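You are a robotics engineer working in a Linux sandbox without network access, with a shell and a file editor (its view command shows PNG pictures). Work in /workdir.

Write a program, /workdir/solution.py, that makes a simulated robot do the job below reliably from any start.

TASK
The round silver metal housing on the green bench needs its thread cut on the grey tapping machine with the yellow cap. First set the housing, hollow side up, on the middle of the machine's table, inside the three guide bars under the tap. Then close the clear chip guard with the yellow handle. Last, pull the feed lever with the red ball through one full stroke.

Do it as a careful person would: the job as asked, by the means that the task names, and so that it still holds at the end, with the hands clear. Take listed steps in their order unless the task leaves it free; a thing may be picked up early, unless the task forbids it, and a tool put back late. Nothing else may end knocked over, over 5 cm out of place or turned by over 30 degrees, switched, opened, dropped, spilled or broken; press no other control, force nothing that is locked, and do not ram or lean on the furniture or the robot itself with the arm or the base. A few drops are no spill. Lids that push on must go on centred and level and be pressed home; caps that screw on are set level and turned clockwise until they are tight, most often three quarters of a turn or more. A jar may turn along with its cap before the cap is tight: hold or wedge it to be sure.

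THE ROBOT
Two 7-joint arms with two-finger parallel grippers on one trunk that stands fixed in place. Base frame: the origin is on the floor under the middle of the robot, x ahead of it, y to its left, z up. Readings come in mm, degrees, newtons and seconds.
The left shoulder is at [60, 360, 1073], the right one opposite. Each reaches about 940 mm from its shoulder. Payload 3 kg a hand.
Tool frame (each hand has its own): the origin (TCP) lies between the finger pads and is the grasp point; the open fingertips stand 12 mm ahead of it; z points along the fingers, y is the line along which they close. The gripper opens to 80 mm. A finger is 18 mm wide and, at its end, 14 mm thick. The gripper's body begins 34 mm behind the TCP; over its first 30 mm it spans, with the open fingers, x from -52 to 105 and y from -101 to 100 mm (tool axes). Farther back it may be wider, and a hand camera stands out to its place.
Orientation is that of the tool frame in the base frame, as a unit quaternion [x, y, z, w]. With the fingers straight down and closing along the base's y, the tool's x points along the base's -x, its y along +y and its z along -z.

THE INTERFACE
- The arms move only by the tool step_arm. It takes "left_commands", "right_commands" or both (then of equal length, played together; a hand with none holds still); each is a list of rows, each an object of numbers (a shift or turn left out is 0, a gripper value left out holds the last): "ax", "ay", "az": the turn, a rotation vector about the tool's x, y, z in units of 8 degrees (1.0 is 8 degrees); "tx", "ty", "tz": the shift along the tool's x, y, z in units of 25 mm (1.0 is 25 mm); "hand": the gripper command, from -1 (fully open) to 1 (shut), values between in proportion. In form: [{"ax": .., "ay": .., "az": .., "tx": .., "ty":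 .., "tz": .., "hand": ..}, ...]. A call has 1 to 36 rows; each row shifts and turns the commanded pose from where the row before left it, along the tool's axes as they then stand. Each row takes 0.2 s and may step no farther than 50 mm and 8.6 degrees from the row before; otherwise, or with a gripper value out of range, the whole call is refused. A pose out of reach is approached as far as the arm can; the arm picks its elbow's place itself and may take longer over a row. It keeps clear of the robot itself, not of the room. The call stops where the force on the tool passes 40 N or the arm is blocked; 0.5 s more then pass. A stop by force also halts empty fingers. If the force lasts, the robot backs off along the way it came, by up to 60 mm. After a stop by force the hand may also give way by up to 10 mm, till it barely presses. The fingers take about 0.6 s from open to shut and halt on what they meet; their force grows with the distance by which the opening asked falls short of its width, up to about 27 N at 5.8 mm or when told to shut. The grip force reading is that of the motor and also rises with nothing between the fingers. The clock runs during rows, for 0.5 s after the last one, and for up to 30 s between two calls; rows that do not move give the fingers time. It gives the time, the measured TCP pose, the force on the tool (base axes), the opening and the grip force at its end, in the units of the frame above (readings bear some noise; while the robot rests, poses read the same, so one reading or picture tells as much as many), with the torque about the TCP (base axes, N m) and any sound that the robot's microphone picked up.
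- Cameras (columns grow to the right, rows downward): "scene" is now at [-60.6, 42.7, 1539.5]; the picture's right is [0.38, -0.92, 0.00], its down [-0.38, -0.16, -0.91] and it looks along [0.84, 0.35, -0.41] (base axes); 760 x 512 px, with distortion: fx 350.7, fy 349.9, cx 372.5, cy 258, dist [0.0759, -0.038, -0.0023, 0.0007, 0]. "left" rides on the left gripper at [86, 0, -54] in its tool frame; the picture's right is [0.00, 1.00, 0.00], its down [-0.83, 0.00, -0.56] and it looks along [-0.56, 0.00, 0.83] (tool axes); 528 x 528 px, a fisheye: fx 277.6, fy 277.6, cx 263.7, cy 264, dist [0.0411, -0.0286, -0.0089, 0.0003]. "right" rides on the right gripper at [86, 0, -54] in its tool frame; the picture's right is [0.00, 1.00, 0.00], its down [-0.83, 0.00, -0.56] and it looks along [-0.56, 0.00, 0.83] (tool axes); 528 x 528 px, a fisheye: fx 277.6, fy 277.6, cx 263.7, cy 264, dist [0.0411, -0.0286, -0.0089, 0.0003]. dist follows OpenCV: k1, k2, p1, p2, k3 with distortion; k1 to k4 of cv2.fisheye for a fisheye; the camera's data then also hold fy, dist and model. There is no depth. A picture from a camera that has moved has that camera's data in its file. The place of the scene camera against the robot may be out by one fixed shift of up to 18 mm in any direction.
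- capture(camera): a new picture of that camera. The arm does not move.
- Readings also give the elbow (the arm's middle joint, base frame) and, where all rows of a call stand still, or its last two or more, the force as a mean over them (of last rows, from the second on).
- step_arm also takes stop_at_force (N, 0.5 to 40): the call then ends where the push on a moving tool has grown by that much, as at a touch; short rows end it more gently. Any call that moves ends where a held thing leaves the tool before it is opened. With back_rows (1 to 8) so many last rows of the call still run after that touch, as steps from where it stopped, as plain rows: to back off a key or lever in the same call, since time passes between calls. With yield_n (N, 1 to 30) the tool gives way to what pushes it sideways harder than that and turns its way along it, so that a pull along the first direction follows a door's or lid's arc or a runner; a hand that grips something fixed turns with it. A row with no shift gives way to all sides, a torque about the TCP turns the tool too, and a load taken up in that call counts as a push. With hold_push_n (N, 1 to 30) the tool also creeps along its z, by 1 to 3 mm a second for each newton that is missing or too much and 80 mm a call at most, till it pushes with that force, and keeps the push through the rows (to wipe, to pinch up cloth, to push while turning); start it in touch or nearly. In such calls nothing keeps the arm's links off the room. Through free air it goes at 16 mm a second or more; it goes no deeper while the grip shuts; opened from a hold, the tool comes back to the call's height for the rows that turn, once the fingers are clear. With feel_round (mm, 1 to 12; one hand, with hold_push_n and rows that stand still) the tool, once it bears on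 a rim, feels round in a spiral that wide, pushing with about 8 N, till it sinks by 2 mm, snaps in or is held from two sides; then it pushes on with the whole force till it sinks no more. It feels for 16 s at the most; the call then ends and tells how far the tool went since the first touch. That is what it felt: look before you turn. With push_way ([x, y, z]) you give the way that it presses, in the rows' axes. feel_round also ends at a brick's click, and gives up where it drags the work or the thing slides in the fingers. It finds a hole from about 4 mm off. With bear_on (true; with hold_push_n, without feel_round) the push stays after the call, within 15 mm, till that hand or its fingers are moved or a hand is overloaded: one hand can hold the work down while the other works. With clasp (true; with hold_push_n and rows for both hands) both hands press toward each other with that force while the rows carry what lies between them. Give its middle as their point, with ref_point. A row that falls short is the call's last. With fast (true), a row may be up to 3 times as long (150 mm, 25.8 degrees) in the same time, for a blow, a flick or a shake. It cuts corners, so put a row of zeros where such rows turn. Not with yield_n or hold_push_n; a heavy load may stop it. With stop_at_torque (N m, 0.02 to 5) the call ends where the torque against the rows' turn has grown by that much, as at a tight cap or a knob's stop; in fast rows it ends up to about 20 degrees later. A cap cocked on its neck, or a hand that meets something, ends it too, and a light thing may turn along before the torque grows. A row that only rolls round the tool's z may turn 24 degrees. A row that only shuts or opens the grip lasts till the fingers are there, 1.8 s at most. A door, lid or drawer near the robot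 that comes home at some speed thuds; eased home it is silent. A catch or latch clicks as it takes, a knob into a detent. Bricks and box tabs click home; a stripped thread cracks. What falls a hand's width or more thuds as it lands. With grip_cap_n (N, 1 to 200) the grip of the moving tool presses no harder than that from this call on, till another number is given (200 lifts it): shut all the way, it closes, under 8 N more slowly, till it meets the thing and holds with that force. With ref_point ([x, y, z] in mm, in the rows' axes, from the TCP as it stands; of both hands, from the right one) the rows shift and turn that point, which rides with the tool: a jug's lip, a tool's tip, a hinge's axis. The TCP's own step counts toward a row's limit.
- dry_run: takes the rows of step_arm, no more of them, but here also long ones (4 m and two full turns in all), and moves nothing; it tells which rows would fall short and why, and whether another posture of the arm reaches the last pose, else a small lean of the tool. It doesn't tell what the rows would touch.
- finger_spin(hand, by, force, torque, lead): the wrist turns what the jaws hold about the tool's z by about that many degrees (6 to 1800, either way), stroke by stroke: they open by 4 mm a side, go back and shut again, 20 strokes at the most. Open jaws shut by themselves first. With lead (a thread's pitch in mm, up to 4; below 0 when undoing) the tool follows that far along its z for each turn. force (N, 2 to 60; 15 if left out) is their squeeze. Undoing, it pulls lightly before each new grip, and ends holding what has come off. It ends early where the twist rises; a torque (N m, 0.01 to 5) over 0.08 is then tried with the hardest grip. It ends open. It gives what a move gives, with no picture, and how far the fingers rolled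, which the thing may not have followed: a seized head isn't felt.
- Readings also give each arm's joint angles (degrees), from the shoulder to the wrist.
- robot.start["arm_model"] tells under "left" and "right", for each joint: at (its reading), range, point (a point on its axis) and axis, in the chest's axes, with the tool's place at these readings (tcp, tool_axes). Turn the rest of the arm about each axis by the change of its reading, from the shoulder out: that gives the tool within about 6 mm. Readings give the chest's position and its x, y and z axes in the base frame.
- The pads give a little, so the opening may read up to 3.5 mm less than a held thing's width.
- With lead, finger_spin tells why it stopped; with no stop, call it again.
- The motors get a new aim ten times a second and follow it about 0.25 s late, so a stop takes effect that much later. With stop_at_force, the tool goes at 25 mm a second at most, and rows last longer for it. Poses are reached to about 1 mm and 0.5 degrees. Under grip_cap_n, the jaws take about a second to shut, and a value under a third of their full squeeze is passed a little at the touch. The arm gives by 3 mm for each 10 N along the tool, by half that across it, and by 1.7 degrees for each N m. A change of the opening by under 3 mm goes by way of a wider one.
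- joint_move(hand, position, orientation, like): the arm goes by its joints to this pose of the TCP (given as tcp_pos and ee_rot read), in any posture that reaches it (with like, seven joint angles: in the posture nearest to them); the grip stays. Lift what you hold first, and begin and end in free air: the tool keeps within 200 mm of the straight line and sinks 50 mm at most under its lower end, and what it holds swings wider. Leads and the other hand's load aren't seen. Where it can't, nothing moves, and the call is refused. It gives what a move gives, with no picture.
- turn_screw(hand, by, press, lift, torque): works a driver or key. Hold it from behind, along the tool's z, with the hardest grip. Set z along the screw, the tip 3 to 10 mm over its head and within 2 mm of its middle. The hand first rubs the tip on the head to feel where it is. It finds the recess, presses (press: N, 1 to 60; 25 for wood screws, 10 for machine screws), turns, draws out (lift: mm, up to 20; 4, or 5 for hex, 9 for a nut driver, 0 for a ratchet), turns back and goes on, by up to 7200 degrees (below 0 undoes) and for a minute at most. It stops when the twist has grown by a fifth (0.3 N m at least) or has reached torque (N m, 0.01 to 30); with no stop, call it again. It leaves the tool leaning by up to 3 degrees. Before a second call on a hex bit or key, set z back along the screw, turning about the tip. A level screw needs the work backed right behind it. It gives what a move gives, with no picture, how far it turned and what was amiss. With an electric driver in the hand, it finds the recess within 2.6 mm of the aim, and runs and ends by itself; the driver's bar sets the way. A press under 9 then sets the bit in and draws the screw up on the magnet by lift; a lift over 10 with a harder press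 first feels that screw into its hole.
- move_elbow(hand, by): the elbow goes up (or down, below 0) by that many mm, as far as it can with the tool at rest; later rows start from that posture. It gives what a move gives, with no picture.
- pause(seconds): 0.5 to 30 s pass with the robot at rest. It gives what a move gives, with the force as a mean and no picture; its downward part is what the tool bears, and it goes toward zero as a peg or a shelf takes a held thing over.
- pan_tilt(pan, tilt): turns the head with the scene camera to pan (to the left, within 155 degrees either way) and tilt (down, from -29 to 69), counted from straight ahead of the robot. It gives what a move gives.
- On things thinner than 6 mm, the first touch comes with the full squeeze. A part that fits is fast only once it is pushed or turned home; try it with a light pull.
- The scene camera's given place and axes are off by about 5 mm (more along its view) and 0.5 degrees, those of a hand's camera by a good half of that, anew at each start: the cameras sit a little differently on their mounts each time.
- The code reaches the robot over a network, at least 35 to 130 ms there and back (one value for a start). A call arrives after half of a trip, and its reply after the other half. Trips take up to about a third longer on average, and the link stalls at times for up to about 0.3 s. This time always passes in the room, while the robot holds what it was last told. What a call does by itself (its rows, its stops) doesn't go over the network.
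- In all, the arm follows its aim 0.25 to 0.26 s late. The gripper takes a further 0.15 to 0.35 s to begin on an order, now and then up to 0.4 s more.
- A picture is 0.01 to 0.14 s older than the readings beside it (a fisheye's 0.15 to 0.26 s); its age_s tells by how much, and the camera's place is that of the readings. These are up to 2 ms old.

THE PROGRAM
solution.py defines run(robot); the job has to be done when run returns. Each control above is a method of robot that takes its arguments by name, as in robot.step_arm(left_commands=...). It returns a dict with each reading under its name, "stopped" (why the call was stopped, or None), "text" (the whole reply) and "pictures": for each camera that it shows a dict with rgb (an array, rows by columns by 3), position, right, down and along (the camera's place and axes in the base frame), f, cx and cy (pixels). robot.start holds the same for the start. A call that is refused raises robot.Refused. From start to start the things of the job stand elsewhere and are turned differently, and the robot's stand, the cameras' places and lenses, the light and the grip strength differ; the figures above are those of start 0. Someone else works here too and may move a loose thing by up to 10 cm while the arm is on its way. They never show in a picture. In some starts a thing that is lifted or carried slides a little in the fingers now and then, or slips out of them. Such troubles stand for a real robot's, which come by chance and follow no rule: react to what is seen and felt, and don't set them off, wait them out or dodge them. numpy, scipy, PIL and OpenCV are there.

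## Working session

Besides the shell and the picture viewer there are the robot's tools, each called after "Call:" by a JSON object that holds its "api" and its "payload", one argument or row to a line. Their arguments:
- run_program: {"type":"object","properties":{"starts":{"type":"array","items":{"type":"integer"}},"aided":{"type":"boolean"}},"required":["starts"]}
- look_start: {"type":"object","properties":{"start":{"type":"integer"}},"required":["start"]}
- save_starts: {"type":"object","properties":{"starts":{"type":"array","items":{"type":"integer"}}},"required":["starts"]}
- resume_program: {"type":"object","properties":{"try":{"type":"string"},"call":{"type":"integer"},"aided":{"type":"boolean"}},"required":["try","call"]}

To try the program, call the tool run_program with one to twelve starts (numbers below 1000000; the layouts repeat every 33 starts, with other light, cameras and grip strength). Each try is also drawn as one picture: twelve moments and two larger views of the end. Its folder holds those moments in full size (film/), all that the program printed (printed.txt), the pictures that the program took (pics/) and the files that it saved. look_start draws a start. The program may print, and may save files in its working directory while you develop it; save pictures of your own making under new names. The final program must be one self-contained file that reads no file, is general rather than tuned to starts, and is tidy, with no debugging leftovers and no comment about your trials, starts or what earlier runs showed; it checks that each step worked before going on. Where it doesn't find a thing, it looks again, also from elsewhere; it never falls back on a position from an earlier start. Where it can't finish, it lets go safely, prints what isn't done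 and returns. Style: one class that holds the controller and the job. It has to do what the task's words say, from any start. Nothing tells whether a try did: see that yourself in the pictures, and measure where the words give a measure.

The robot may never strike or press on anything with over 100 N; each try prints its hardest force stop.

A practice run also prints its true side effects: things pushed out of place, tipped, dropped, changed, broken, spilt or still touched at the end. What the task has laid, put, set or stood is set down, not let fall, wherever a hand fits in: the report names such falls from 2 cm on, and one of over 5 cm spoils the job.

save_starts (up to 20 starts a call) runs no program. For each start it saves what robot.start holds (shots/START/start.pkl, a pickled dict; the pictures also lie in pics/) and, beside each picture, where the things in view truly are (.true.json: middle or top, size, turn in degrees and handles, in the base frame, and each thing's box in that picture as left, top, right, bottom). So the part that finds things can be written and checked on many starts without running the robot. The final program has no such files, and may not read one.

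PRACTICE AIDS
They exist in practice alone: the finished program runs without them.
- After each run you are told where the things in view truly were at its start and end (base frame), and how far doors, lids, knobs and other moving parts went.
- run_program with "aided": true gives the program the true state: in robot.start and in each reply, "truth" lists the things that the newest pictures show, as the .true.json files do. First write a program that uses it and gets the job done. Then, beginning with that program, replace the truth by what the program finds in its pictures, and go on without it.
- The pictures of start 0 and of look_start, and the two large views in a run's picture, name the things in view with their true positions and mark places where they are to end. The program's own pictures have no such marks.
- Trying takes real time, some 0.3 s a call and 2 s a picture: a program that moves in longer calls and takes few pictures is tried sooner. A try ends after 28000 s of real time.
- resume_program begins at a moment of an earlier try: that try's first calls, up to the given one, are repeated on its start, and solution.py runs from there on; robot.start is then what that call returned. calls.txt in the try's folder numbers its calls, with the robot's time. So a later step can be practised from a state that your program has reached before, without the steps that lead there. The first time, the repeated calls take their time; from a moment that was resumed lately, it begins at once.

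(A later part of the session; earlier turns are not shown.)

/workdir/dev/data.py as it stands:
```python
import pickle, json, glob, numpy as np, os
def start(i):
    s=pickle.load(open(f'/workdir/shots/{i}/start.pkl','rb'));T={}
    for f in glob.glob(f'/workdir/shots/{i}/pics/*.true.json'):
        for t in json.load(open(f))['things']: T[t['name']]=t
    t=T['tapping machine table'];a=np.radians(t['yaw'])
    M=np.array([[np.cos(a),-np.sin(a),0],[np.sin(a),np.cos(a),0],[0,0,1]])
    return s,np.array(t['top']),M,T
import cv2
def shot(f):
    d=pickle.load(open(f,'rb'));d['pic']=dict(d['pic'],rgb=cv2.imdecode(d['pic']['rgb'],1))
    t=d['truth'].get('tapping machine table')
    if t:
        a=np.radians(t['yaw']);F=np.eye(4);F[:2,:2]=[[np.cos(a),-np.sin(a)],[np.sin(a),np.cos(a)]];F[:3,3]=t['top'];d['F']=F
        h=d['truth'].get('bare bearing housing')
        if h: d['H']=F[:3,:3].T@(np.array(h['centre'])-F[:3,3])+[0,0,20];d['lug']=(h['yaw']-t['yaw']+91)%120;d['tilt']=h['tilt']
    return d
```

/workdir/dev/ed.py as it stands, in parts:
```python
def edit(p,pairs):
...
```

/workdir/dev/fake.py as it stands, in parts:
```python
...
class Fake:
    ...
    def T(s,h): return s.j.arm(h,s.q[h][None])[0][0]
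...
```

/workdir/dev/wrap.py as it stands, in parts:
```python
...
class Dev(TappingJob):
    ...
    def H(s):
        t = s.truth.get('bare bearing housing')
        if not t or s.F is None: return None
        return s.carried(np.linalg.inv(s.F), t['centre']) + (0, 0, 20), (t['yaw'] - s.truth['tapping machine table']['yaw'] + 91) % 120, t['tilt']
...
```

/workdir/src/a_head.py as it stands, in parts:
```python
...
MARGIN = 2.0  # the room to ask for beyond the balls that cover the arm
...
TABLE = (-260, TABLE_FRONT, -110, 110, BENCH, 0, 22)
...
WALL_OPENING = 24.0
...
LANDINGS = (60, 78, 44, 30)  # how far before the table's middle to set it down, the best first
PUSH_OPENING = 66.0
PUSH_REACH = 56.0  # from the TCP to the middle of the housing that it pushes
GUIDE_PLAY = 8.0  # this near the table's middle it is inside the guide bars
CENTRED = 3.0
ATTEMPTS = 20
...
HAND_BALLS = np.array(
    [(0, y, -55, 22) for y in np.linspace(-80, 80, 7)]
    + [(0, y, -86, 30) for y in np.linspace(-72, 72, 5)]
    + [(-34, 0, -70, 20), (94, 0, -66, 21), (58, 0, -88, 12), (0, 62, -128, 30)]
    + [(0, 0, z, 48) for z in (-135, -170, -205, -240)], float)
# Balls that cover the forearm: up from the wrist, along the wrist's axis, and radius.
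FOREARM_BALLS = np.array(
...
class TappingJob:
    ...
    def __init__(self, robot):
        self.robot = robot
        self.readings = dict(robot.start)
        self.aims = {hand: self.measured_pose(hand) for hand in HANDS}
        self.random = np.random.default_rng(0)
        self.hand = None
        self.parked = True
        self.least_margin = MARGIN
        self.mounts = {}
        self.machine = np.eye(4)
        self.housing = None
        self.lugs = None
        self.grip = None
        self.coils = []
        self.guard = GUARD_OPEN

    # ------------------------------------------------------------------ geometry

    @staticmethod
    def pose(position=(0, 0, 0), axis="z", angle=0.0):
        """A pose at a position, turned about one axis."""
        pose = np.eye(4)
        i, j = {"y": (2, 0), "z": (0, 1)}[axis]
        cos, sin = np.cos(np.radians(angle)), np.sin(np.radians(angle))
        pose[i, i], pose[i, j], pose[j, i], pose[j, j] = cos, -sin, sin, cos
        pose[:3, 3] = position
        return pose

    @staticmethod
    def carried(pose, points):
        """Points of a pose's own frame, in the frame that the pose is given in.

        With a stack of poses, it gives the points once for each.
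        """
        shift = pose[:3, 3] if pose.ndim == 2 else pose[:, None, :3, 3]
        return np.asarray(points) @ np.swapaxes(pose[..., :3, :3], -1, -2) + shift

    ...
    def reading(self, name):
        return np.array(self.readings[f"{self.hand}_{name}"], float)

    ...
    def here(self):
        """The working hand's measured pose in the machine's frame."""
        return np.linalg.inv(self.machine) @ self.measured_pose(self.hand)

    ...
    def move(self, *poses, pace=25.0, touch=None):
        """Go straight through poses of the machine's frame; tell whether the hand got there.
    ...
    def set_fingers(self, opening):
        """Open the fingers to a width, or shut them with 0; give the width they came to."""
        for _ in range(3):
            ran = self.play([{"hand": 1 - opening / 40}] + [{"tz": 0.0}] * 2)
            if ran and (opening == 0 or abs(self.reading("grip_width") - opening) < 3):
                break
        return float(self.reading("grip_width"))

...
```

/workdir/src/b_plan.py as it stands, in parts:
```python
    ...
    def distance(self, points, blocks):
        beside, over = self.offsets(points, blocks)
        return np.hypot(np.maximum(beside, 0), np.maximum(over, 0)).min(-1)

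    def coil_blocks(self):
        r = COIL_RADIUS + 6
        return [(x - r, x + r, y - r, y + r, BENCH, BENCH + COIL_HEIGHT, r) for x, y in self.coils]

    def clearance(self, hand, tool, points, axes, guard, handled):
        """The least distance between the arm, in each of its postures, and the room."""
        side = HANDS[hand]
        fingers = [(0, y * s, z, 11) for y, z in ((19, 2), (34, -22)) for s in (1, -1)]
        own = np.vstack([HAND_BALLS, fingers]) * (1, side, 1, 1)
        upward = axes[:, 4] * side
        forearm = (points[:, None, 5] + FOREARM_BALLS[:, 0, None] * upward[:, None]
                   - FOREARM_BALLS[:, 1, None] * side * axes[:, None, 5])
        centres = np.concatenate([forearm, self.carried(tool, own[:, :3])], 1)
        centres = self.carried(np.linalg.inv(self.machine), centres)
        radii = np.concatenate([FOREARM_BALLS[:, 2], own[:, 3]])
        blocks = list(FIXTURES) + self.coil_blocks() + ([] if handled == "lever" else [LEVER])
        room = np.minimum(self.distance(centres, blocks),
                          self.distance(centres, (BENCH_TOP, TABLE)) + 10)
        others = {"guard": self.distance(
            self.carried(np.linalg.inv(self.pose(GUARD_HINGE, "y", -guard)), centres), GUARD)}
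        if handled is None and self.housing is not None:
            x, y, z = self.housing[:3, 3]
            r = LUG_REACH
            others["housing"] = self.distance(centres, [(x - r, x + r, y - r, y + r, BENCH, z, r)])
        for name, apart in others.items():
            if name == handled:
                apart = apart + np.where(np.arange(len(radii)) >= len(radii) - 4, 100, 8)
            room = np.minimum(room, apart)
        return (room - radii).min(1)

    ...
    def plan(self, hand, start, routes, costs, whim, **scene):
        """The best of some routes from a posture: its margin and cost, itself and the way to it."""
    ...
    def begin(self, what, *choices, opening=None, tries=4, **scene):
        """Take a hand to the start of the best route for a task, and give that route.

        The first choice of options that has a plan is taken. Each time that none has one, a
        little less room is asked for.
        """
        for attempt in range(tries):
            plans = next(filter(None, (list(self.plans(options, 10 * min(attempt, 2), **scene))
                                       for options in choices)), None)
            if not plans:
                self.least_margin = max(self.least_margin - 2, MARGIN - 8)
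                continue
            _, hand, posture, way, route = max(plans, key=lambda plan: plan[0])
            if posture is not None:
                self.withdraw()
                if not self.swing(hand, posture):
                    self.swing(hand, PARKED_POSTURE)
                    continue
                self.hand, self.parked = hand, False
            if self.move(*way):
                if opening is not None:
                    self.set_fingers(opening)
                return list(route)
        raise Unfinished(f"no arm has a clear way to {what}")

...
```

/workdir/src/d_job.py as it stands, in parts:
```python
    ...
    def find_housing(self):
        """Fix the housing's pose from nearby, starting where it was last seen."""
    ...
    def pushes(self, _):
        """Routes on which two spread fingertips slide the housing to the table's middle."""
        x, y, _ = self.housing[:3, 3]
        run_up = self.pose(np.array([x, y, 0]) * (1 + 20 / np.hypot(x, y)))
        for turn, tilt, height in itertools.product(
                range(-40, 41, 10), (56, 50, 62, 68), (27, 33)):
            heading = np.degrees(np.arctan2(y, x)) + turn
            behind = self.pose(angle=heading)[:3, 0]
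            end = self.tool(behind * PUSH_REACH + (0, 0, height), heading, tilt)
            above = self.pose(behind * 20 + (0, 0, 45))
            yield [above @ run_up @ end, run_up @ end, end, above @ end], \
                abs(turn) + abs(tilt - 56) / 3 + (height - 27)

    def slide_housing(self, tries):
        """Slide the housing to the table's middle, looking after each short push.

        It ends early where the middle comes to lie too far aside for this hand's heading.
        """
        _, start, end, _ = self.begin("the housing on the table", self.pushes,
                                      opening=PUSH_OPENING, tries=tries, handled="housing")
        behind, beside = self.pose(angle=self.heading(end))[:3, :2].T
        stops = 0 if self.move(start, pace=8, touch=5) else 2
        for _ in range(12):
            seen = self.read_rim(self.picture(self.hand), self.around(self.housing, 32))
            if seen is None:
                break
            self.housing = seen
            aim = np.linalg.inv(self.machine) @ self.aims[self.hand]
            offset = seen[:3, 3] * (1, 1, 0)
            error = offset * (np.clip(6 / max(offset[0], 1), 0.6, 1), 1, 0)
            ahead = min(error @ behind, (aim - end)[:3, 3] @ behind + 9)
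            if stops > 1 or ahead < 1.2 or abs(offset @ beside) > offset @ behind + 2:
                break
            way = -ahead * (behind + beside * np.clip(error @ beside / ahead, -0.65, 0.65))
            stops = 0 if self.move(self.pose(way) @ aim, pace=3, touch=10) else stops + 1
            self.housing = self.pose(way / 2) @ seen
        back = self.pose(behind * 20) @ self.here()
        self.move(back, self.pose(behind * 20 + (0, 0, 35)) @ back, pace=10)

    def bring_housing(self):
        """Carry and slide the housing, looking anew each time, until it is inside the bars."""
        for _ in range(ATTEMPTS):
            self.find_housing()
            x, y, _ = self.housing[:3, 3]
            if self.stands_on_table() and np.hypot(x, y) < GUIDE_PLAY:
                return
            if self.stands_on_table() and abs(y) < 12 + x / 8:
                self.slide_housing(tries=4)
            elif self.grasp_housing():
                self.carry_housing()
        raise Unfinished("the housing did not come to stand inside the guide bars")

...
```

```bash
cd /workdir && cat dev/build.py dev/ed.py dev/wrap.py dev/brief.sh dev/sheet.py; ls dev; ls | head -50; ls runs 2>/dev/null | tail -5
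```

```text
import sys,glob,re
src=''.join(open(f).read() for f in sorted(glob.glob('/workdir/src/[a-z]_*.py')))
open('/workdir/dev/sol.py','w').write(src)
final=re.sub(r'(?m)^ +self\.debug = .*\n','',src)
open('/workdir/dev/final.py','w').write(final)
mode=sys.argv[1] if len(sys.argv)>1 else None
if mode=='final': open('/workdir/solution.py','w').write(final)
elif mode: open('/workdir/solution.py','w').write(src+'\n\n'+open('/workdir/dev/wrap.py').read()+'\n'+''.join(a+'\n' for a in sys.argv[2:]))
def edit(p,pairs):
    s=open(p).read()
    for a,b in pairs:
        if isinstance(a,tuple):
            i=s.index(a[0]);k=s.index(a[1],i);s=s[:i]+b+s[k:]
        else:
            assert s.count(a)==1,a
            s=s.replace(a,b)
    open(p,'w').write(s)
import pickle, sys, time
TRUE = 0
DUMP = 1
FORCES = 0
STOP = None
np.set_printoptions(precision=1, suppress=True, linewidth=170)


class Dev(TappingJob):
    def __init__(s, robot):
        s.log = open('log.txt', 'w', buffering=1); s.truth = {}; s.n = 0; s.calls = 0; s.F = None
        s.note(robot.start); super().__init__(robot)
    def p(s, *a): print('%3d' % s.calls, *a, file=s.log)
    def note(s, r):
        for t in r.get('truth') or []: s.truth[t['name']] = t
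        t = s.truth.get('tapping machine table')
        if t: s.F = s.pose(t['top'], 'z', t['yaw'])
    def H(s):
        t = s.truth.get('bare bearing housing')
        if not t or s.F is None: return None
        return s.carried(np.linalg.inv(s.F), t['centre']) + (0, 0, 20), (t['yaw'] - s.truth['tapping machine table']['yaw'] + 91) % 120, t['tilt']
    def Hs(s):
        h = s.H(); return '' if h is None else 'trueH %s lug %.0f tilt %s' % h
    def call(s, control, **a):
        s.calls += 1
        try: r = super().call(control, **a)
        except s.robot.Refused as e: s.p('REFUSED', control, str(e)[:300]); raise
        s.note(r)
        if r.get('stopped'): s.p('  STOP', r['stopped'][:60], s.hand and (s.here()[:3, 3], s.machine[:3, :3].T @ s.reading('ft_force')))
        for l in r.get('text', '').split('\n'):
            if 'heard' in l: s.p('  ', l)
        if control == 'joint_move': s.p('swing', a['hand'], np.array(r[a['hand'] + '_joint angles']) - a['like'], r['time_s'])
        return r
    def picture(s, camera):
        pic = super().picture(camera); s.n += 1
        if DUMP:
            d = {k: v for k, v in s.readings.items() if k not in ('pictures', 'arm_model', 'truth')}
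            pickle.dump(dict(pic=dict(pic, rgb=cv2.imencode('.png', pic['rgb'])[1]), truth=s.truth, readings=d, who=sys._getframe(1).f_code.co_name, camera=camera, machine=s.machine, housing=s.housing, grip=s.grip), open('p%02d.pkl' % s.n, 'wb'))
        return pic
    def begin(s, what, *a, **k):
        s.pl = []; s.pred = []; r = super().begin(what, *a, **k)
        s.p('BEGIN', what, s.hand, ' '.join(s.pl), 'hd %.0f>%.0f tilt %.0f' % (s.heading(r[0]), s.heading(r[-1]), np.degrees(np.arccos(-r[0][2, 2]))), 'q', s.reading('joint angles').round(), 'dq %.0f' % np.abs(s.reading('joint angles') - np.array(s.pred)).max(1).min(), 't', s.readings['time_s'])
        return r
    fs = []
    def plan(s, hand, start, routes, costs, whim, **k):
        r = super().plan(hand, start, routes, costs, whim, **k)
        s.pl.append(hand[0] + ('X' if r[0] <= s.least_margin else '%.0f/%.0f' % r[:2]))
        if r[0] > s.least_margin: s.pred.append(s.rehearse(hand, start[None], r[3][None])[1][0])
        return r
    def move(s, *p, **k):
        ok = super().move(*p, **k)
        if not ok and k.get('touch') is None: s.p('  move failed', s.here()[:3, 3], 'goal', p[-1][:3, 3], s.reading('joint angles'))
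        return ok
    def set_fingers(s, o):
        w = super().set_fingers(o)
        if o == 0: s.p('  shut', w, 'at', s.here()[:3, 3], s.Hs())
        return w
    def read_machine(s, pic):
        ok = super().read_machine(pic); s.p('machine', ok, s.err()); return ok
    def err(s):
        if s.F is None or s.machine is None: return ''
        E = np.linalg.inv(s.F) @ s.machine; return 'err %s %.1f' % (E[:2, 3], np.degrees(E[1, 0]))
    def read_table(s, pic, sp):
        ok = super().read_table(pic, sp); s.p('  p%02d table' % (s.n), ok, np.round(s.debug, 2), s.err())
        if TRUE and s.F is not None: s.machine = s.F.copy(); return True
        return ok
    def herr(s, pose):
        if pose is None: return 'None ' + s.Hs()
        h = s.H()
        return '%s lean %.1f' % (pose[:3, 3], s.lean(pose)) + ('' if h is None else ' err %s tilt %s' % (s.carried(np.linalg.inv(s.F) @ s.machine, pose[:3, 3]) - h[0], h[2]))
    def read_housing(s, pic):
        ok = super().read_housing(pic); h = s.H()
        s.p('  p%02d housing' % s.n, np.round(s.debug, 2), s.herr(s.housing if ok else None), 'lugs', s.lugs, h and round(h[1]), 'coils', np.array(s.coils).astype(int).ravel())
        if TRUE: s.housing = s.pose(h[0]); s.lugs = h[1]; return True
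        return ok
    def read_rim(s, pic, guess, *a, **k):
        r = super().read_rim(pic, guess, *a, **k)
        if sys._getframe(1).f_code.co_name == 'read_housing': return r
        s.p('  p%02d rim' % s.n, np.round(s.debug, 2), s.herr(r), 'tcp', s.here()[:3, 3], 'w', s.reading('grip_width'))
        return r
    def read_guard(s, pic):
        a = super().read_guard(pic); t = s.truth.get('tapping machine chip guard', {}).get('now'); s.p('  p%02d guard' % s.n, a, t, 'max %.2f' % s.debug.max())
        return t if TRUE else a
    def read_lamp(s, pic):
        a = super().read_lamp(pic); s.p('  p%02d lamp' % s.n, a, np.array(s.debug)); return a
    def force(s):
        f = super().force(); s.fs.append(f)
        if FORCES: s.p('  force', f, s.here()[:3, 3], s.reading('grip_width'), s.truth.get('tapping machine feed lever', {}).get('now'))
        return f
    def stroke(s, *a):
        s.fs = []; r = super().stroke(*a); F = np.array(s.fs); s.p('  stroke', r, len(F), 'side %.0f' % np.abs(F[:, 1]).max(), 'last', F[-3:, 2], 'max', np.linalg.norm(F[:-2], axis=1).max(initial=0).round()); return r
    def read_mount(s, pic, h):
        super().read_mount(pic, h); s.p('mount', h, s.mounts.get(h), round(s.debug, 2))
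    def release(s):
        s.p('  release at', s.here()[:3, 3], s.Hs()); super().release()
    def run(s):
        try: super().run()
        except Exception:
            import traceback; s.p(traceback.format_exc())
        s.p('END', s.Hs(), {k[16:]: v['now'] for k, v in s.truth.items() if 'now' in v}, 't', s.readings['time_s'], 'cpu %.0f' % time.process_time())


def run(robot):
    Dev(robot).run()
#!/bin/bash
# unusual lines of run logs
for d in "$@"; do echo "== $d"; grep -v " rim [01]\.[0-9]* \[\| table True\|mount\|swing\|lamp True\|view of\|guard 0.0\| shut \|machine True\|release at\|housing [01]\.[0-9]* \[" $d/log.txt | sed 's/stopped in row//; s/array//g; s/the force on the tool changed\?/F/; s/(\(left\|right\) hand)://; s/END.*{.*}/END/; s/ q \[.*\] dq/ dq/' | cut -c1-130; done
import sys,glob,cv2,numpy as np,os
d=sys.argv[1];a,b=int(sys.argv[2]),int(sys.argv[3])
fs=sorted(glob.glob(d+'/pics/*.png'))[a:b]
ims=[]
for f in fs:
    im=cv2.imread(f)
    if im.shape[0]==528: im=im[120:470,89:439]
    im=cv2.resize(im,(200,200));cv2.putText(im,os.path.basename(f)[:-4],(2,14),0,.45,(0,255,255),1);ims.append(im)
while len(ims)%7: ims.append(ims[0]*0)
cv2.imwrite('/workdir/dev/v.png',np.vstack([np.hstack(ims[i:i+7]) for i in range(0,len(ims),7)]))
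D.npy
all.sh
brief.sh
build.py
cam.py
coil2.pkl
coils.pkl
coils_keep.pkl
data.py
ed.py
f1.txt
f2.txt
fake.py
final.py
final_v1.py
kin.py
kin2.py
lib0.py
load.py
m1.txt
m2.txt
panel.py
sheet.py
sol.py
t_bar.py
t_coil.py
t_coil2.py
t_coil3.py
t_coils.py
t_fing.py
t_fing2.py
t_gate.py
t_guard.py
t_hand.py
t_land.py
t_map.py
t_map2.py
t_map3.py
t_mount.py
t_moved.py
t_one.py
t_relay.py
t_ring.py
t_rng.py
t_scene.py
t_stand.py
t_sw.py
t_two.py
t_vis.py
t_w.py
t_w2.py
tab.py
v.png
v1.png
v_coil.py
wrap.py
x_fold.py
x_stroke.py
x_swing.py
__pycache__
dev
pics
runs
shots
solution.py
src
start0
023_start23
023_start27
024_start23
024_start27
024_start7
```

```bash
cd /workdir && head -60 runs/024_start23/log.txt | cut -c1-200; ls runs/024_start23 | head -8; ls runs/024_start23/pics | head -30 | tr '\n' ' '
```

```text
  0 mount left [ 83.5  -1.9 -54.8] 1.41
  1 swing left [ 3.6  1.7  0.  -0.5 -1.4  1.8  2.4] 6.1
  1 mount right [ 88.5  -3.7 -52.7] 1.4
  2 swing right [ 3.5  1.8  0.1 -0.4 -1.5  1.7  2.6] 12.7
  4   p01 table True 1.14 err [-11.5  -7.6] -0.5
  4 machine True err [-11.5  -7.6] -0.5
  5 swing right [-1.3 -2.7 -0.2 -0.2  1.7 -2.2 -0.1] 18.6
  6 BEGIN a view of the table right r30/2 hd -9>-9 tilt 78 q [ -26.   60.   77.  121. -146.   91.  -64.] dq 4 t 22.1
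  8   p02 table True 1.43 err [0.5 0.1] 0.0
  9 BEGIN a view of the housing right r30/0 hd 0>0 tilt 34 q [ -95.   64.   92.  145. -105.   50. -116.] dq 1 t 29.2
 11   p03 housing 1.34 [261.8 292.9   5. ] lean 0.0 err [ 0.2  0.1 -0. ] tilt 0 lugs 28.0 29 coils [296 -76 160 -76]
 13 BEGIN the housing right r6/17 r6/21 r6/17 r6/17 r6/21 lX lX lX hd 58>66 tilt 41 q [ -98.   80.   74.  142.  -78.   33. -206.] dq 1 t 58.8
 15   p04 rim 0.11 None trueH [322. 262.   5.] lug 29 tilt 0 tcp [323.2 298.6  44.4] w 24.0
 18   p05 housing 1.21 [321.1 262.7   5. ] lean 0.0 err [-0.4  0.9 -0. ] tilt 0 lugs 28.0 29 coils [296 -76 160 -76]
 20 BEGIN the housing right r6/17 r6/21 r6/17 r6/18 r6/21 lX lX lX hd 61>66 tilt 41 q [-104.   78.   73.  152.  -81.   32. -206.] dq 1 t 93.8
 22   p06 rim 1.18 [321.8 262.5   5. ] lean 0.0 err [ 0.2  0.8 -0. ] tilt 0 tcp [383.1 271.5  43.8] w 24.0
 26   p07 rim 1.17 [321.1 262.7   5. ] lean 0.0 err [-0.5  0.9 -0. ] tilt 0 tcp [372.7 255.3  22.7] w 24.0
 29   shut 3.7 at [364.2 237.7   0.4] trueH [319. 253.   5.] lug 40 tilt 0
 32   p08 rim 1.13 [317.1 251.4  16.9] lean 0.3 err [-0.5  0.6 -0.1] tilt 0 tcp [363.1 236.1  12.5] w 3.7
 35   p09 rim 1.09 [174.6 127.9  54.1] lean 0.9 err [0.  1.1 0.1] tilt 1 tcp [220.4 111.7  49.8] w 3.7
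 38   p10 rim 1.07 [43.2 -2.8 55.8] lean 0.4 err [-0.3  0.3 -0.2] tilt 0 tcp [ 88.8 -19.4  51.4] w 3.7
 40   STOP stopped in row 11 (right hand): the force on the tool change (array([ 89.6, -18.3,  35.4]), array([ 0.6,  0.5, -2.4]))
 41   release at [ 89.6 -18.4  35.6] trueH [45. -2. 40.] lug 39 tilt 0
 45   p11 table True 1.19 err [0.1 0.4] -0.0
 45   p11 housing 1.09 [44.4 -2.4 40. ] lean 0.0 err [ 0.5 -0.1 -0. ] tilt 0 lugs 38.0 39 coils [296 -76 160 -76]
 47 BEGIN the housing on the table right r3/12 r3/16 r3/16 r3/16 r3/16 l3/16 l3/16 l3/16 hd 7>7 tilt 50 q [ -28.   59.   63.  103. -124.   44.  -86.] dq 2 t 162.9
 48   STOP stopped in row 6 (right hand): the force on the tool changed (array([127.9,   2.5,  43.6]), array([ 0.5, -0.6,  0.6]))
 51   p12 rim 1.18 [44.8 -2.7 40. ] lean 0.0 err [ 0.9 -0.3 -0. ] tilt 0 tcp [127.6   2.8  43.5] w 66.2
 54   p13 table True 1.35 err [0.6 0.5] 0.0
 54   p13 housing 1.08 [44.5 -2.6 40. ] lean 0.0 err [ 1.1 -0.1 -0. ] tilt 0 lugs 38.0 39 coils [296 -76 160 -76]
 56 BEGIN the housing on the table right r3/12 r3/16 r3/16 r3/16 r3/16 l3/16 l3/16 l3/16 hd 7>7 tilt 50 q [ -27.   58.   61.  103. -123.   43.  -85.] dq 0 t 187.8
 57   STOP stopped in row 6 (right hand): the force on the tool changed (array([126.9,   4.1,  43.8]), array([-0.2, -0.2,  0.5]))
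 60   p14 rim 1.2 [44.2 -2.5 40. ] lean 0.0 err [ 0.8 -0.  -0. ] tilt 0 tcp [126.7   4.4  43.8] w 66.3
 63   p15 table True 1.31 err [0.3 0.2] -0.0
 63   p15 housing 1.02 [44.6 -2.3 40. ] lean 0.0 err [ 1.  -0.1 -0. ] tilt 0 lugs 39.0 39 coils [296 -76 160 -76]
 65 BEGIN the housing on the table right r3/12 r3/16 r3/16 r3/16 r3/16 l3/16 l3/16 l3/16 hd 7>7 tilt 50 q [ -27.   58.   62.  103. -123.   43.  -86.] dq 0 t 213.0
 66   STOP stopped in row 6 (right hand): the force on the tool changed (array([128.2,   5.4,  43.6]), array([ 0.2, -0.2,  1.6]))
 69   p16 rim 1.2 [44.4 -2.3 40. ] lean 0.0 err [ 0.7 -0.1 -0. ] tilt 0 tcp [128.1   5.5  43.7] w 66.3
 72   p17 table True 1.37 err [0.2 0.5] -0.0
 72   p17 housing 1.04 [44.7 -2.4 40. ] lean 0.0 err [ 0.9  0.1 -0. ] tilt 0 lugs 38.0 39 coils [296 -76 160 -76]
 74 BEGIN the housing on the table right r3/12 r3/16 r3/16 r3/16 r3/16 l3/16 l3/16 l3/16 hd 7>7 tilt 50 q [ -26.   57.   60.  102. -122.   42.  -85.] dq 1 t 237.2
 75   STOP stopped in row 6 (right hand): the force on the tool changed (array([128.1,   4.5,  43.6]), array([-0. ,  0.4,  0.4]))
 78   p18 rim 1.2 [44.6 -2.6 40. ] lean 0.0 err [ 0.7 -0.2 -0. ] tilt 0 tcp [128.1   3.4  43.7] w 66.3
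 81   p19 table True 1.33 err [0.3 0.5] -0.0
 81   p19 housing 1.03 [44.7 -2.4 40. ] lean 0.0 err [ 1.   0.1 -0. ] tilt 0 lugs 38.0 39 coils [296 -76 160 -76]
 83 BEGIN the housing on the table right r3/12 r3/16 r3/16 r3/16 r3/16 l3/16 l3/16 l3/16 hd 7>7 tilt 50 q [ -26.   57.   60.  103. -123.   42.  -85.] dq 1 t 262.4
 84   STOP stopped in row 6 (right hand): the force on the tool changed (array([127.8,   4.2,  43.8]), array([1.5, 0.5, 1.4]))
 87   p20 rim 1.2 [44.6 -2.5 40. ] lean 0.0 err [ 0.9 -0.  -0. ] tilt 0 tcp [127.7   4.3  43.9] w 66.3
 90   p21 table True 1.36 err [0.2 0.3] -0.0
 90   p21 housing 1.07 [44.5 -2.4 40. ] lean 0.0 err [ 0.7 -0.1 -0. ] tilt 0 lugs 39.0 39 coils [296 -76 160 -76]
 92 BEGIN the housing on the table right r3/12 r3/16 r3/16 r3/16 r3/16 l3/16 l3/16 l3/16 hd 7>7 tilt 50 q [ -25.   56.   59.  102. -122.   41.  -84.] dq 1 t 286.7
 93   STOP stopped in row 6 (right hand): the force on the tool changed (array([127.9,   2.4,  43.3]), array([ 0.6, -0.9,  0.7]))
 96   p22 rim 1.16 [44.5 -2.4 40. ] lean 0.0 err [ 0.7 -0.1 -0. ] tilt 0 tcp [127.6   2.9  43.3] w 66.3
 99   p23 table True 1.36 err [0.2 0.7] -0.1
 99   p23 housing 1.07 [44.6 -2.4 40. ] lean 0.0 err [ 0.8  0.2 -0. ] tilt 0 lugs 39.0 39 coils [296 -76 160 -76]
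101 BEGIN the housing on the table right r3/12 r3/16 r3/16 r3/16 r3/16 l3/16 l3/16 l3/16 hd 7>7 tilt 50 q [ -25.   56.   59.  102. -122.   41.  -84.] dq 1 t 310.2
102   STOP stopped in row 6 (right hand): the force on the tool changed (array([127.4,   4.9,  43.8]), array([-0.2, -1.1,  1. ]))
105   p24 rim 1.22 [44.3 -2.8 40. ] lean 0.0 err [ 0.5 -0.1 -0. ] tilt 0 tcp [127.3   5.2  43.8] w 66.3
108   p25 table True 1.34 err [0.4 0.4] -0.0
108   p25 housing 1.06 [44.5 -2.5 40. ] lean 0.0 err [ 0.9 -0.1 -0. ] tilt 0 lugs 39.0 39 coils [296 -76 160 -76]
calls.txt
film
film.png
log.txt
p01.pkl
p02.pkl
p03.pkl
p04.pkl
000_left.json 000_left.png 000_right.json 000_right.png 000_scene.json 000_scene.png 006_scene.json 006_scene.png 011_right.json 011_right.png 015_right.json 015_right.png 020_right.json 020_right.png 024_right.json 024_right.png 029_right.json 029_right.png 034_right.json 034_right.png 041_right.json 041_right.png 045_right.json 045_right.png 049_right.json 049_right.png 057_right.json 057_right.png 064_right.json 064_right.png 
```

```bash
cd /workdir; cat dev/t_coils.py; cat dev/fake.py | head -120
```

```text
import numpy as np, sys, fake, sol
for k in eval(sys.argv[1]):
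    a,b=fake.trial(1,**k)
    print(list(k.values()),a[:200].replace('setting the housing on the table, ','').replace('closing the guard, ','').replace('pulling the lever','').replace('\n',' '),' | '.join(x for x in b if x[0] in 'Hp' or 'X' in x)[:200],flush=True)
import numpy as np, sol, time, sys, pickle
from scipy.spatial.transform import Rotation as Rot
from data import start
np.set_printoptions(precision=0,suppress=True,linewidth=170)
COILS=pickle.load(open('/workdir/dev/coils.pkl','rb'))
class Fake:
    class Refused(Exception): pass
    def __init__(s,i,H=None,lug=None,stand=None,coils=None,drift=0):
        s.start,o,M,T=start(i);s.F=np.eye(4);s.F[:3,:3]=M;s.F[:3,3]=o
        h=T['bare bearing housing'];s.H=np.eye(4);s.H[:3,3]=M.T@(np.array(h['centre'])-o)+[0,0,20]
        if H is not None:s.H[:2,3]=H
        if stand: s.F=np.linalg.inv(sol.TappingJob.pose((stand[0],stand[1],-835),'z',180-stand[2]))
        s.lug=(h['yaw']-T['tapping machine table']['yaw']+91)%120 if lug is None else lug
        s.coils=[c-[4,0] for c in COILS[i]] if coils is None else [np.array(c,float) for c in coils];s.drift=drift;s.top=0;s.q={h:np.array(s.start[h+'_joint angles']) for h in sol.HANDS};s.w={h:80. for h in sol.HANDS};s.hold=None;s.t=0;s.n=0;s.cmd={};s.pics=0;s.qs=[]
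    def T(s,h): return s.j.arm(h,s.q[h][None])[0][0]
    def out(s,stop=None):
        d={'stopped':stop};s.n+=1
        for h in sol.HANDS:
            T=s.T(h);d.update({h+'_tcp_pos':T[:3,3].tolist(),h+'_ee_rot':Rot.from_matrix(T[:3,:3]).as_quat().tolist(),h+'_joint angles':s.q[h].tolist(),h+'_grip_width':s.w[h],h+'_ft_force':[0,0,0]})
        return d
    def ik(s,h,G,n):
        lo,hi=np.array(s.start['arm_model'][h]['range']).T
        for _ in range(n):
            t,p,a=s.j.arm(h,s.q[h][None]);s.q[h]=np.clip(s.q[h]+s.j.joint_step(t,p,a,G[None])[0],lo,hi)
    def joint_move(s,hand,position,orientation,like):
        G=np.eye(4);G[:3,3]=position;G[:3,:3]=Rot.from_quat(orientation).as_matrix();s.q[hand]=np.array(like);s.ik(hand,G,20);s.cmd[hand]=G;s.t+=4;return s.out()
    def pause(s,seconds): s.t+=seconds;return s.out()
    def pan_tilt(s,pan,tilt): return s.out()
    def capture(s,camera): s.pics+=1;return {'pictures':{camera:{}}}
    def step_arm(s,stop_at_force=None,**k):
        (key,rows),=k.items();h=key.split('_')[0];assert len(rows)<=36
        for r in rows:
            D=np.eye(4);D[:3,3]=[25*r.get(a,0) for a in('tx','ty','tz')];rv=np.array([8*r.get(a,0) for a in('ax','ay','az')]);D[:3,:3]=Rot.from_rotvec(rv,degrees=True).as_matrix()
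            assert np.linalg.norm(D[:3,3])<=50 and np.linalg.norm(rv)<=8.6
            s.cmd[h]=s.cmd[h]@D;s.ik(h,s.cmd[h],3);s.qs.append(s.q[h]);s.t+=max(.2,np.linalg.norm(D[:3,3])/25 if stop_at_force else 0);T=np.linalg.inv(s.F)@s.T(h)
            if 'hand' in r:
                w=40*(1-r['hand']);s.hold=None;s.drift*=s.H[0,3]>8
                if w<1:
                    if np.linalg.norm(T[:3,3]-s.H[:3,3])<56: w=5;s.hold=np.linalg.inv(T)@s.H;s.lug0=s.lug
                    elif np.linalg.norm(T[:3,3]-s.j.ball_at(0))<10: w=35
                s.w[h]=w
            if s.hold is not None:
                H=T@s.hold;s.H=s.j.pose(H[:3,3]);s.lug=(s.lug0+np.degrees(np.arctan2(H[1,0],H[0,0])))%120
                fl=s.j.floor_under(H[:3,3])+40;s.top=max(s.top,H[2,3])
                if H[2,3]<fl-.5: s.H[2,3]=fl;s.cmd[h]=s.F@T;return s.out('touch')
            elif abs(s.w[h]-sol.PUSH_OPENING)<1 and T[2,3]<35 and s.H[2,3]>30:
                d=s.H[:2,3]-T[:2,3]
                if np.linalg.norm(d)<56:
                    z=T[:2,2]/np.linalg.norm(T[:2,2]);s.H[:2,3]=T[:2,3]+56*z;s.H[1,3]=s.drift or s.H[1,3]
        if np.linalg.norm(s.T(h)[:3,3]-s.cmd[h][:3,3])>5: s.cmd[h]=s.T(h)
        s.t+=.5;return s.out()
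class Job(sol.TappingJob):
    def read_machine(s,p): s.machine=s.robot.F;return True
    def read_table(s,p,sp): return True
    def read_coils(s,p): s.coils=s.robot.coils
    def spot_housing(s,p): s.housing=s.robot.H.copy();return True
    def read_housing(s,p): s.housing=s.robot.H.copy();s.lugs=s.robot.lug;return True
    def read_mount(s,p,h): s.mounts[h]=sol.CAMERA
    def read_rim(s,p,g,*a,**k):
        g=g[0].copy();g[:3,3]=s.robot.H[:3,3];return g
    def read_guard(s,p): return 0.
    def read_lamp(s,p): return True
    def force(s): return np.array([0,0,20.*(s.here()[2,3]<226)])
    def plan(s,hand,start,routes,costs,whim,**k):
        r=super().plan(hand,start,routes,costs,whim,**k);V>1 and r[0]<=2 and s.why(hand,start,list(r[3])+list(r[2]),handled=k.get('handled'));s.pl.append(hand[0]+('X' if r[0]<=s.least_margin else '%.0f/%.0f'%r[:2]));return r
    def begin(s,what,*a,**k):
        s.pl=[]
        try: r=super().begin(what,*a,**k)
        finally: s.log.append(what.replace('the ','').replace('a view of ','@').replace('housing on table','push').replace('housing','H')+' '+' '.join(s.pl))
        if V: print(what,s.hand,s.pl,r[-1][:3,3],'hd %.0f %.0f tilt %.0f'%(s.heading(r[0]),s.heading(r[-1]),np.degrees(np.arccos(-r[0][2,2]))),s.reading('joint angles'))
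        return r
    def move(s,*p,**k):
        ok=super().move(*p,**k)
        if V and not ok: print('  move failed',s.readings['stopped'],s.here()[:3,3],'goal',p[-1][:3,3],s.reading('joint angles'))
        return ok
    def why(s,hand,q,route,**k):
        rec=[];c=s.clearance
        def cl(h,tool,points,axes,g,hd):
            v=c(h,tool,points,axes,g,hd);rec.append((s.carried(np.linalg.inv(s.machine),tool[0,:3,3]),v[0],last[0]));return v
        arm=s.arm;last=[None]
        def ar(h,q): last[0]=q[0];return arm(h,q)
        s.clearance=cl;s.arm=ar;m=s.rehearse(hand,q[None],[route],**k)[0];del s.clearance,s.arm
        print('  margin',m)
        for r in rec[::max(len(rec)//12,1)]+[min(rec,key=lambda r:r[1])]: print('   ',r[0],'%.0f'%r[1],r[2])
V=0
def trial(i,**k):
    r=Fake(i,**k);j=Job(r);r.j=j;j.log=[];j.pl=[];t=time.process_time()
    import io,contextlib;b=io.StringIO()
    if V: j.run()
    else:
        with contextlib.redirect_stdout(b): j.run()
    return '%d %s %s%s'%(i,b.getvalue().replace('The housing is on the table, the guard is shut and the lever was pulled.','OK').strip(),np.min(r.qs,0)[[1,3,5,6]],np.max(r.qs,0)[[1,3]])+' top %.0f end %s'%(r.top,r.H[:2,3]),j.log
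if __name__=='__main__':
    V={'q':0,'v':1,'w':2}[sys.argv[1]]
    import os;exec(os.environ.get('SET',''))
    for i in map(int,sys.argv[2:]):
        a,b=trial(i);print(a,'' if V else ' | '.join(b),flush=True)
```

```bash
cd /workdir/dev && cat > /tmp/e1.py <<'EOF'
from ed import edit
edit('/workdir/src/a_head.py', [
("PUSH_OPENING = 66.0\nPUSH_REACH = 56.0  # from the TCP to the middle of the housing that it pushes\n",
 "PUSH_OPENINGS = (66.0, 46.0, WALL_OPENING)  # the wider, the better the fingers steer\n"
 "PUSH_REACH = 56.0  # from the TCP to the middle of the housing that it pushes\n"
 "RUN_UP = 22.0\n"),
("# Balls that cover the forearm", "FINGER_RADIUS = 11.0  # of the two balls that cover a finger\n# Balls that cover the forearm"),
("        self.least_margin = MARGIN\n", "        self.least_margin = MARGIN\n        self.stuck = False\n"),
])
edit('/workdir/src/b_plan.py', [
("""    def clearance(self, hand, tool, points, axes, guard, handled):
""", """    @staticmethod
    def finger_balls(opening):
        return np.array([(0, side * (opening / 2 + y), z, FINGER_RADIUS)
                         for y, z in ((7, 2), (22, -22)) for side in (1, -1)])

    def clearance(self, hand, tool, points, axes, guard, handled):
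"""),
("""        fingers = [(0, y * s, z, 11) for y, z in ((19, 2), (34, -22)) for s in (1, -1)]
        own = np.vstack([HAND_BALLS, fingers]) * (1, side, 1, 1)
""", """        own = np.vstack([HAND_BALLS, self.finger_balls(WALL_OPENING)]) * (1, side, 1, 1)
"""),
("""        little less room is asked for.
""", """        little less room is asked for. After a try that led nowhere, chance varies the plan.
"""),
("""            plans = next(filter(None, (list(self.plans(options, 10 * min(attempt, 2), **scene))
""", """            whim = 20 if self.stuck else 10 * min(attempt, 2)
            plans = next(filter(None, (list(self.plans(options, whim, **scene))
"""),
])
edit('/workdir/src/d_job.py', [
("(1 + 20 / np.hypot(x, y))", "(1 + RUN_UP / np.hypot(x, y))"),
("above = self.pose(behind * 20 + (0, 0, 45))", "above = self.pose(behind * RUN_UP + (0, 0, 45))"),
("""    def slide_housing(self, tries):
""", """    def spread_fingers(self, poses):
        \"\"\"Open the fingers as wide as the coils let them be at some poses; give that width.\"\"\"
        for opening in PUSH_OPENINGS:
            fingers = self.carried(np.array(poses), self.finger_balls(opening)[:, :3])
            if self.distance(fingers, self.coil_blocks() + [TABLE]).min() > FINGER_RADIUS:
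                break
        if opening > self.reading("grip_width") + 5:
            self.set_fingers(opening)
        return float(self.reading("grip_width"))

    def slide_housing(self, tries):
"""),
("opening=PUSH_OPENING, tries=tries", "opening=WALL_OPENING, tries=tries"),
("""        stops = 0 if self.move(start, pace=8, touch=5) else 2
""", """        back = self.pose(behind * RUN_UP)
        stops = 0 if self.move(start, pace=8, touch=5) else 2
"""),
("""            way = -ahead * (behind + beside * np.clip(error @ beside / ahead, -0.65, 0.65))
""", """            steer = self.spread_fingers([back @ aim, aim, end]) / 100
            way = -ahead * (behind + beside * np.clip(error @ beside / ahead, -steer, steer))
"""),
("""        back = self.pose(behind * 20) @ self.here()
        self.move(back, self.pose(behind * 20 + (0, 0, 35)) @ back, pace=10)
""", """        clear = back @ self.here()
        self.move(clear, self.pose((0, 0, 35)) @ back @ clear, pace=10)
"""),
("""        for _ in range(ATTEMPTS):
            self.find_housing()
            x, y, _ = self.housing[:3, 3]
""", """        last = np.full(2, np.inf)
        for _ in range(ATTEMPTS):
            self.find_housing()
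            x, y, _ = self.housing[:3, 3]
            self.stuck, last = np.linalg.norm(last - (x, y)) < 2, np.array((x, y))
"""),
])
edit('/workdir/dev/fake.py', [("abs(s.w[h]-sol.PUSH_OPENING)<1 and T[2,3]<35", "s.w[h]>20 and T[2,3]<34 and np.linalg.norm(s.H[:2,3]-T[:2,3]-56*T[:2,2]/np.linalg.norm(T[:2,2]))<30")])
EOF
PYTHONPATH=/workdir/dev python3 /tmp/e1.py && python3 build.py dev "TRUE=0" && cat all.sh
```

```text
export OMP_NUM_THREADS=1 OPENBLAS_NUM_THREADS=1; (python3 fake.py q ${A:-0 1 2 3 4 5 6 7 8 9} > f1.txt 2>&1 & python3 fake.py q ${B:-10 11 12 13 14 15 16 17 18 19} > f2.txt 2>&1; wait); cat f1.txt f2.txt | grep -v "^The hand stays" | cut -c1-230
```

Call:
{"api": "run_program", "payload": {
  "starts": [23,7,27],
  "aided": true
}}

```text
start 23: the program ran to its end; ended at 310 s after 139 calls; force stops 0; side effects: none; picture: runs/025_start23/film.png
truly, at the start (base frame, mm): bare bearing housing middle [613.0, -343.0, 820.0], turned 118.0 degrees; tapping machine table top [875.0, -50.0, 835.0], turned -180.0 degrees; tapping machine chip guard middle [756.0, -50.0, 1083.0], turned to 100.0 degrees (shut 0.0, open 100.0); tapping machine feed lever middle [876.0, -120.0, 1227.0], turned to -0.0 degrees (shut 0.0, open 100.0)
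truly, at the end (base frame, mm): bare bearing housing middle [875.0, -50.0, 855.0], turned 133.0 degrees; tapping machine table top [875.0, -50.0, 835.0], turned -180.0 degrees; tapping machine chip guard middle [805.0, -50.0, 1006.0], turned to -0.0 degrees (shut 0.0, open 100.0); tapping machine feed lever middle [876.0, -120.0, 1227.0], turned to -0.0 degrees (shut 0.0, open 100.0); varnish oven temp dial middle [732.0, 435.0, 1178.0], turned to 0.0 degrees (shut 0.0, open 270.0)
truly, parts that move: tapping machine chip guard turns from 0 (shut) to 100 (open) degrees: 100 at the start, -0 to 100 on the way, -0 at the end; tapping machine feed lever turns from 0 (shut) to 100 (open) degrees: -0 at the start, -0 to 89.6 on the way, -0 at the end; varnish oven temp dial turns from 0 (shut) to 270 (open) degrees: 0 at the start, 0 to 0 on the way, 0 at the end; tapping machine quill slides from 0 (shut) to 85 (open) mm: -0 at the start, -0 to 75.1 on the way, 0 at the end; tapping machine tap turns from 0 (shut) to 360 (open) degrees: 0 at the start, 0 to 140914 on the way, 140914 at the end; blow-off cabinet power switch turns from 0 (shut) to 90 (open) degrees: 0 at the start, 0 to 0 on the way, 0 at the end; tapping machine power switch turns from 0 (shut) to 90 (open) degrees: 90 at the start, 90 to 90 on the way, 90 at the end; blow-off cabinet door turns from 0 (shut) to 105 (open) degrees: 0 at the start, 0 to 0 on the way, 0 at the end
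The housing is on the table, the guard is shut and the lever was pulled.

start 7: the program ran to its end; ended at 250 s after 123 calls; force stops 0; side effects: none; picture: runs/025_start7/film.png
truly, at the start (base frame, mm): bare bearing housing middle [588.0, -302.0, 820.0], turned -101.0 degrees; tapping machine table top [925.0, -200.0, 835.0], turned -180.0 degrees; tapping machine chip guard middle [806.0, -200.0, 1083.0], turned to 100.0 degrees (shut 0.0, open 100.0); tapping machine feed lever middle [926.0, -270.0, 1227.0], turned to -0.0 degrees (shut 0.0, open 100.0)
truly, at the end (base frame, mm): bare bearing housing middle [926.0, -200.0, 855.0], turned -136.0 degrees; tapping machine table top [925.0, -200.0, 835.0], turned -180.0 degrees; tapping machine chip guard middle [855.0, -200.0, 1006.0], turned to -0.0 degrees (shut 0.0, open 100.0); tapping machine feed lever middle [926.0, -270.0, 1227.0], turned to -0.0 degrees (shut 0.0, open 100.0)
truly, parts that move: tapping machine chip guard turns from 0 (shut) to 100 (open) degrees: 100 at the start, -0 to 100 on the way, -0 at the end; tapping machine feed lever turns from 0 (shut) to 100 (open) degrees: -0 at the start, -0 to 89.7 on the way, -0 at the end; tapping machine power switch turns from 0 (shut) to 90 (open) degrees: 90 at the start, 90 to 90 on the way, 90 at the end; tapping machine quill slides from 0 (shut) to 85 (open) mm: -0 at the start, -0 to 75.1 on the way, 0 at the end; tapping machine tap turns from 0 (shut) to 360 (open) degrees: 0 at the start, 0 to 141967 on the way, 141967 at the end; varnish oven temp dial turns from 0 (shut) to 270 (open) degrees: 0 at the start, 0 to 0 on the way, 0 at the end; blow-off cabinet power switch turns from 0 (shut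) to 90 (open) degrees: 0 at the start, 0 to 0 on the way, 0 at the end
The housing is on the table, the guard is shut and the lever was pulled.

start 27: the program ran to its end; ended at 228 s after 114 calls; force stops 0; side effects: none; picture: runs/025_start27/film.png
truly, at the start (base frame, mm): bare bearing housing middle [660.0, -174.0, 820.0], turned 62.0 degrees; tapping machine table top [925.0, -100.0, 835.0], turned -180.0 degrees; tapping machine chip guard middle [806.0, -100.0, 1083.0], turned to 100.0 degrees (shut 0.0, open 100.0); tapping machine feed lever middle [926.0, -170.0, 1227.0], turned to -0.0 degrees (shut 0.0, open 100.0)
truly, at the end (base frame, mm): bare bearing housing middle [926.0, -100.0, 855.0], turned 65.0 degrees; tapping machine table top [925.0, -100.0, 835.0], turned -180.0 degrees; tapping machine chip guard middle [855.0, -100.0, 1006.0], turned to -0.0 degrees (shut 0.0, open 100.0); tapping machine feed lever middle [926.0, -170.0, 1227.0], turned to -0.0 degrees (shut 0.0, open 100.0)
truly, parts that move: tapping machine chip guard turns from 0 (shut) to 100 (open) degrees: 100 at the start, -0 to 100 on the way, -0 at the end; tapping machine feed lever turns from 0 (shut) to 100 (open) degrees: -0 at the start, -0 to 89.6 on the way, -0 at the end; tapping machine quill slides from 0 (shut) to 85 (open) mm: -0 at the start, -0 to 75.1 on the way, 0 at the end; tapping machine power switch turns from 0 (shut) to 90 (open) degrees: 90 at the start, 90 to 90 on the way, 90 at the end; tapping machine tap turns from 0 (shut) to 360 (open) degrees: 0 at the start, 0 to 144703 on the way, 144703 at the end; blow-off cabinet power switch turns from 0 (shut) to 90 (open) degrees: 0 at the start, 0 to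 0 on the way, 0 at the end; varnish oven temp dial turns from 0 (shut) to 270 (open) degrees: 0 at the start, 0 to 0 on the way, 0 at the end
The housing is on the table, the guard is shut and the lever was pulled.
```

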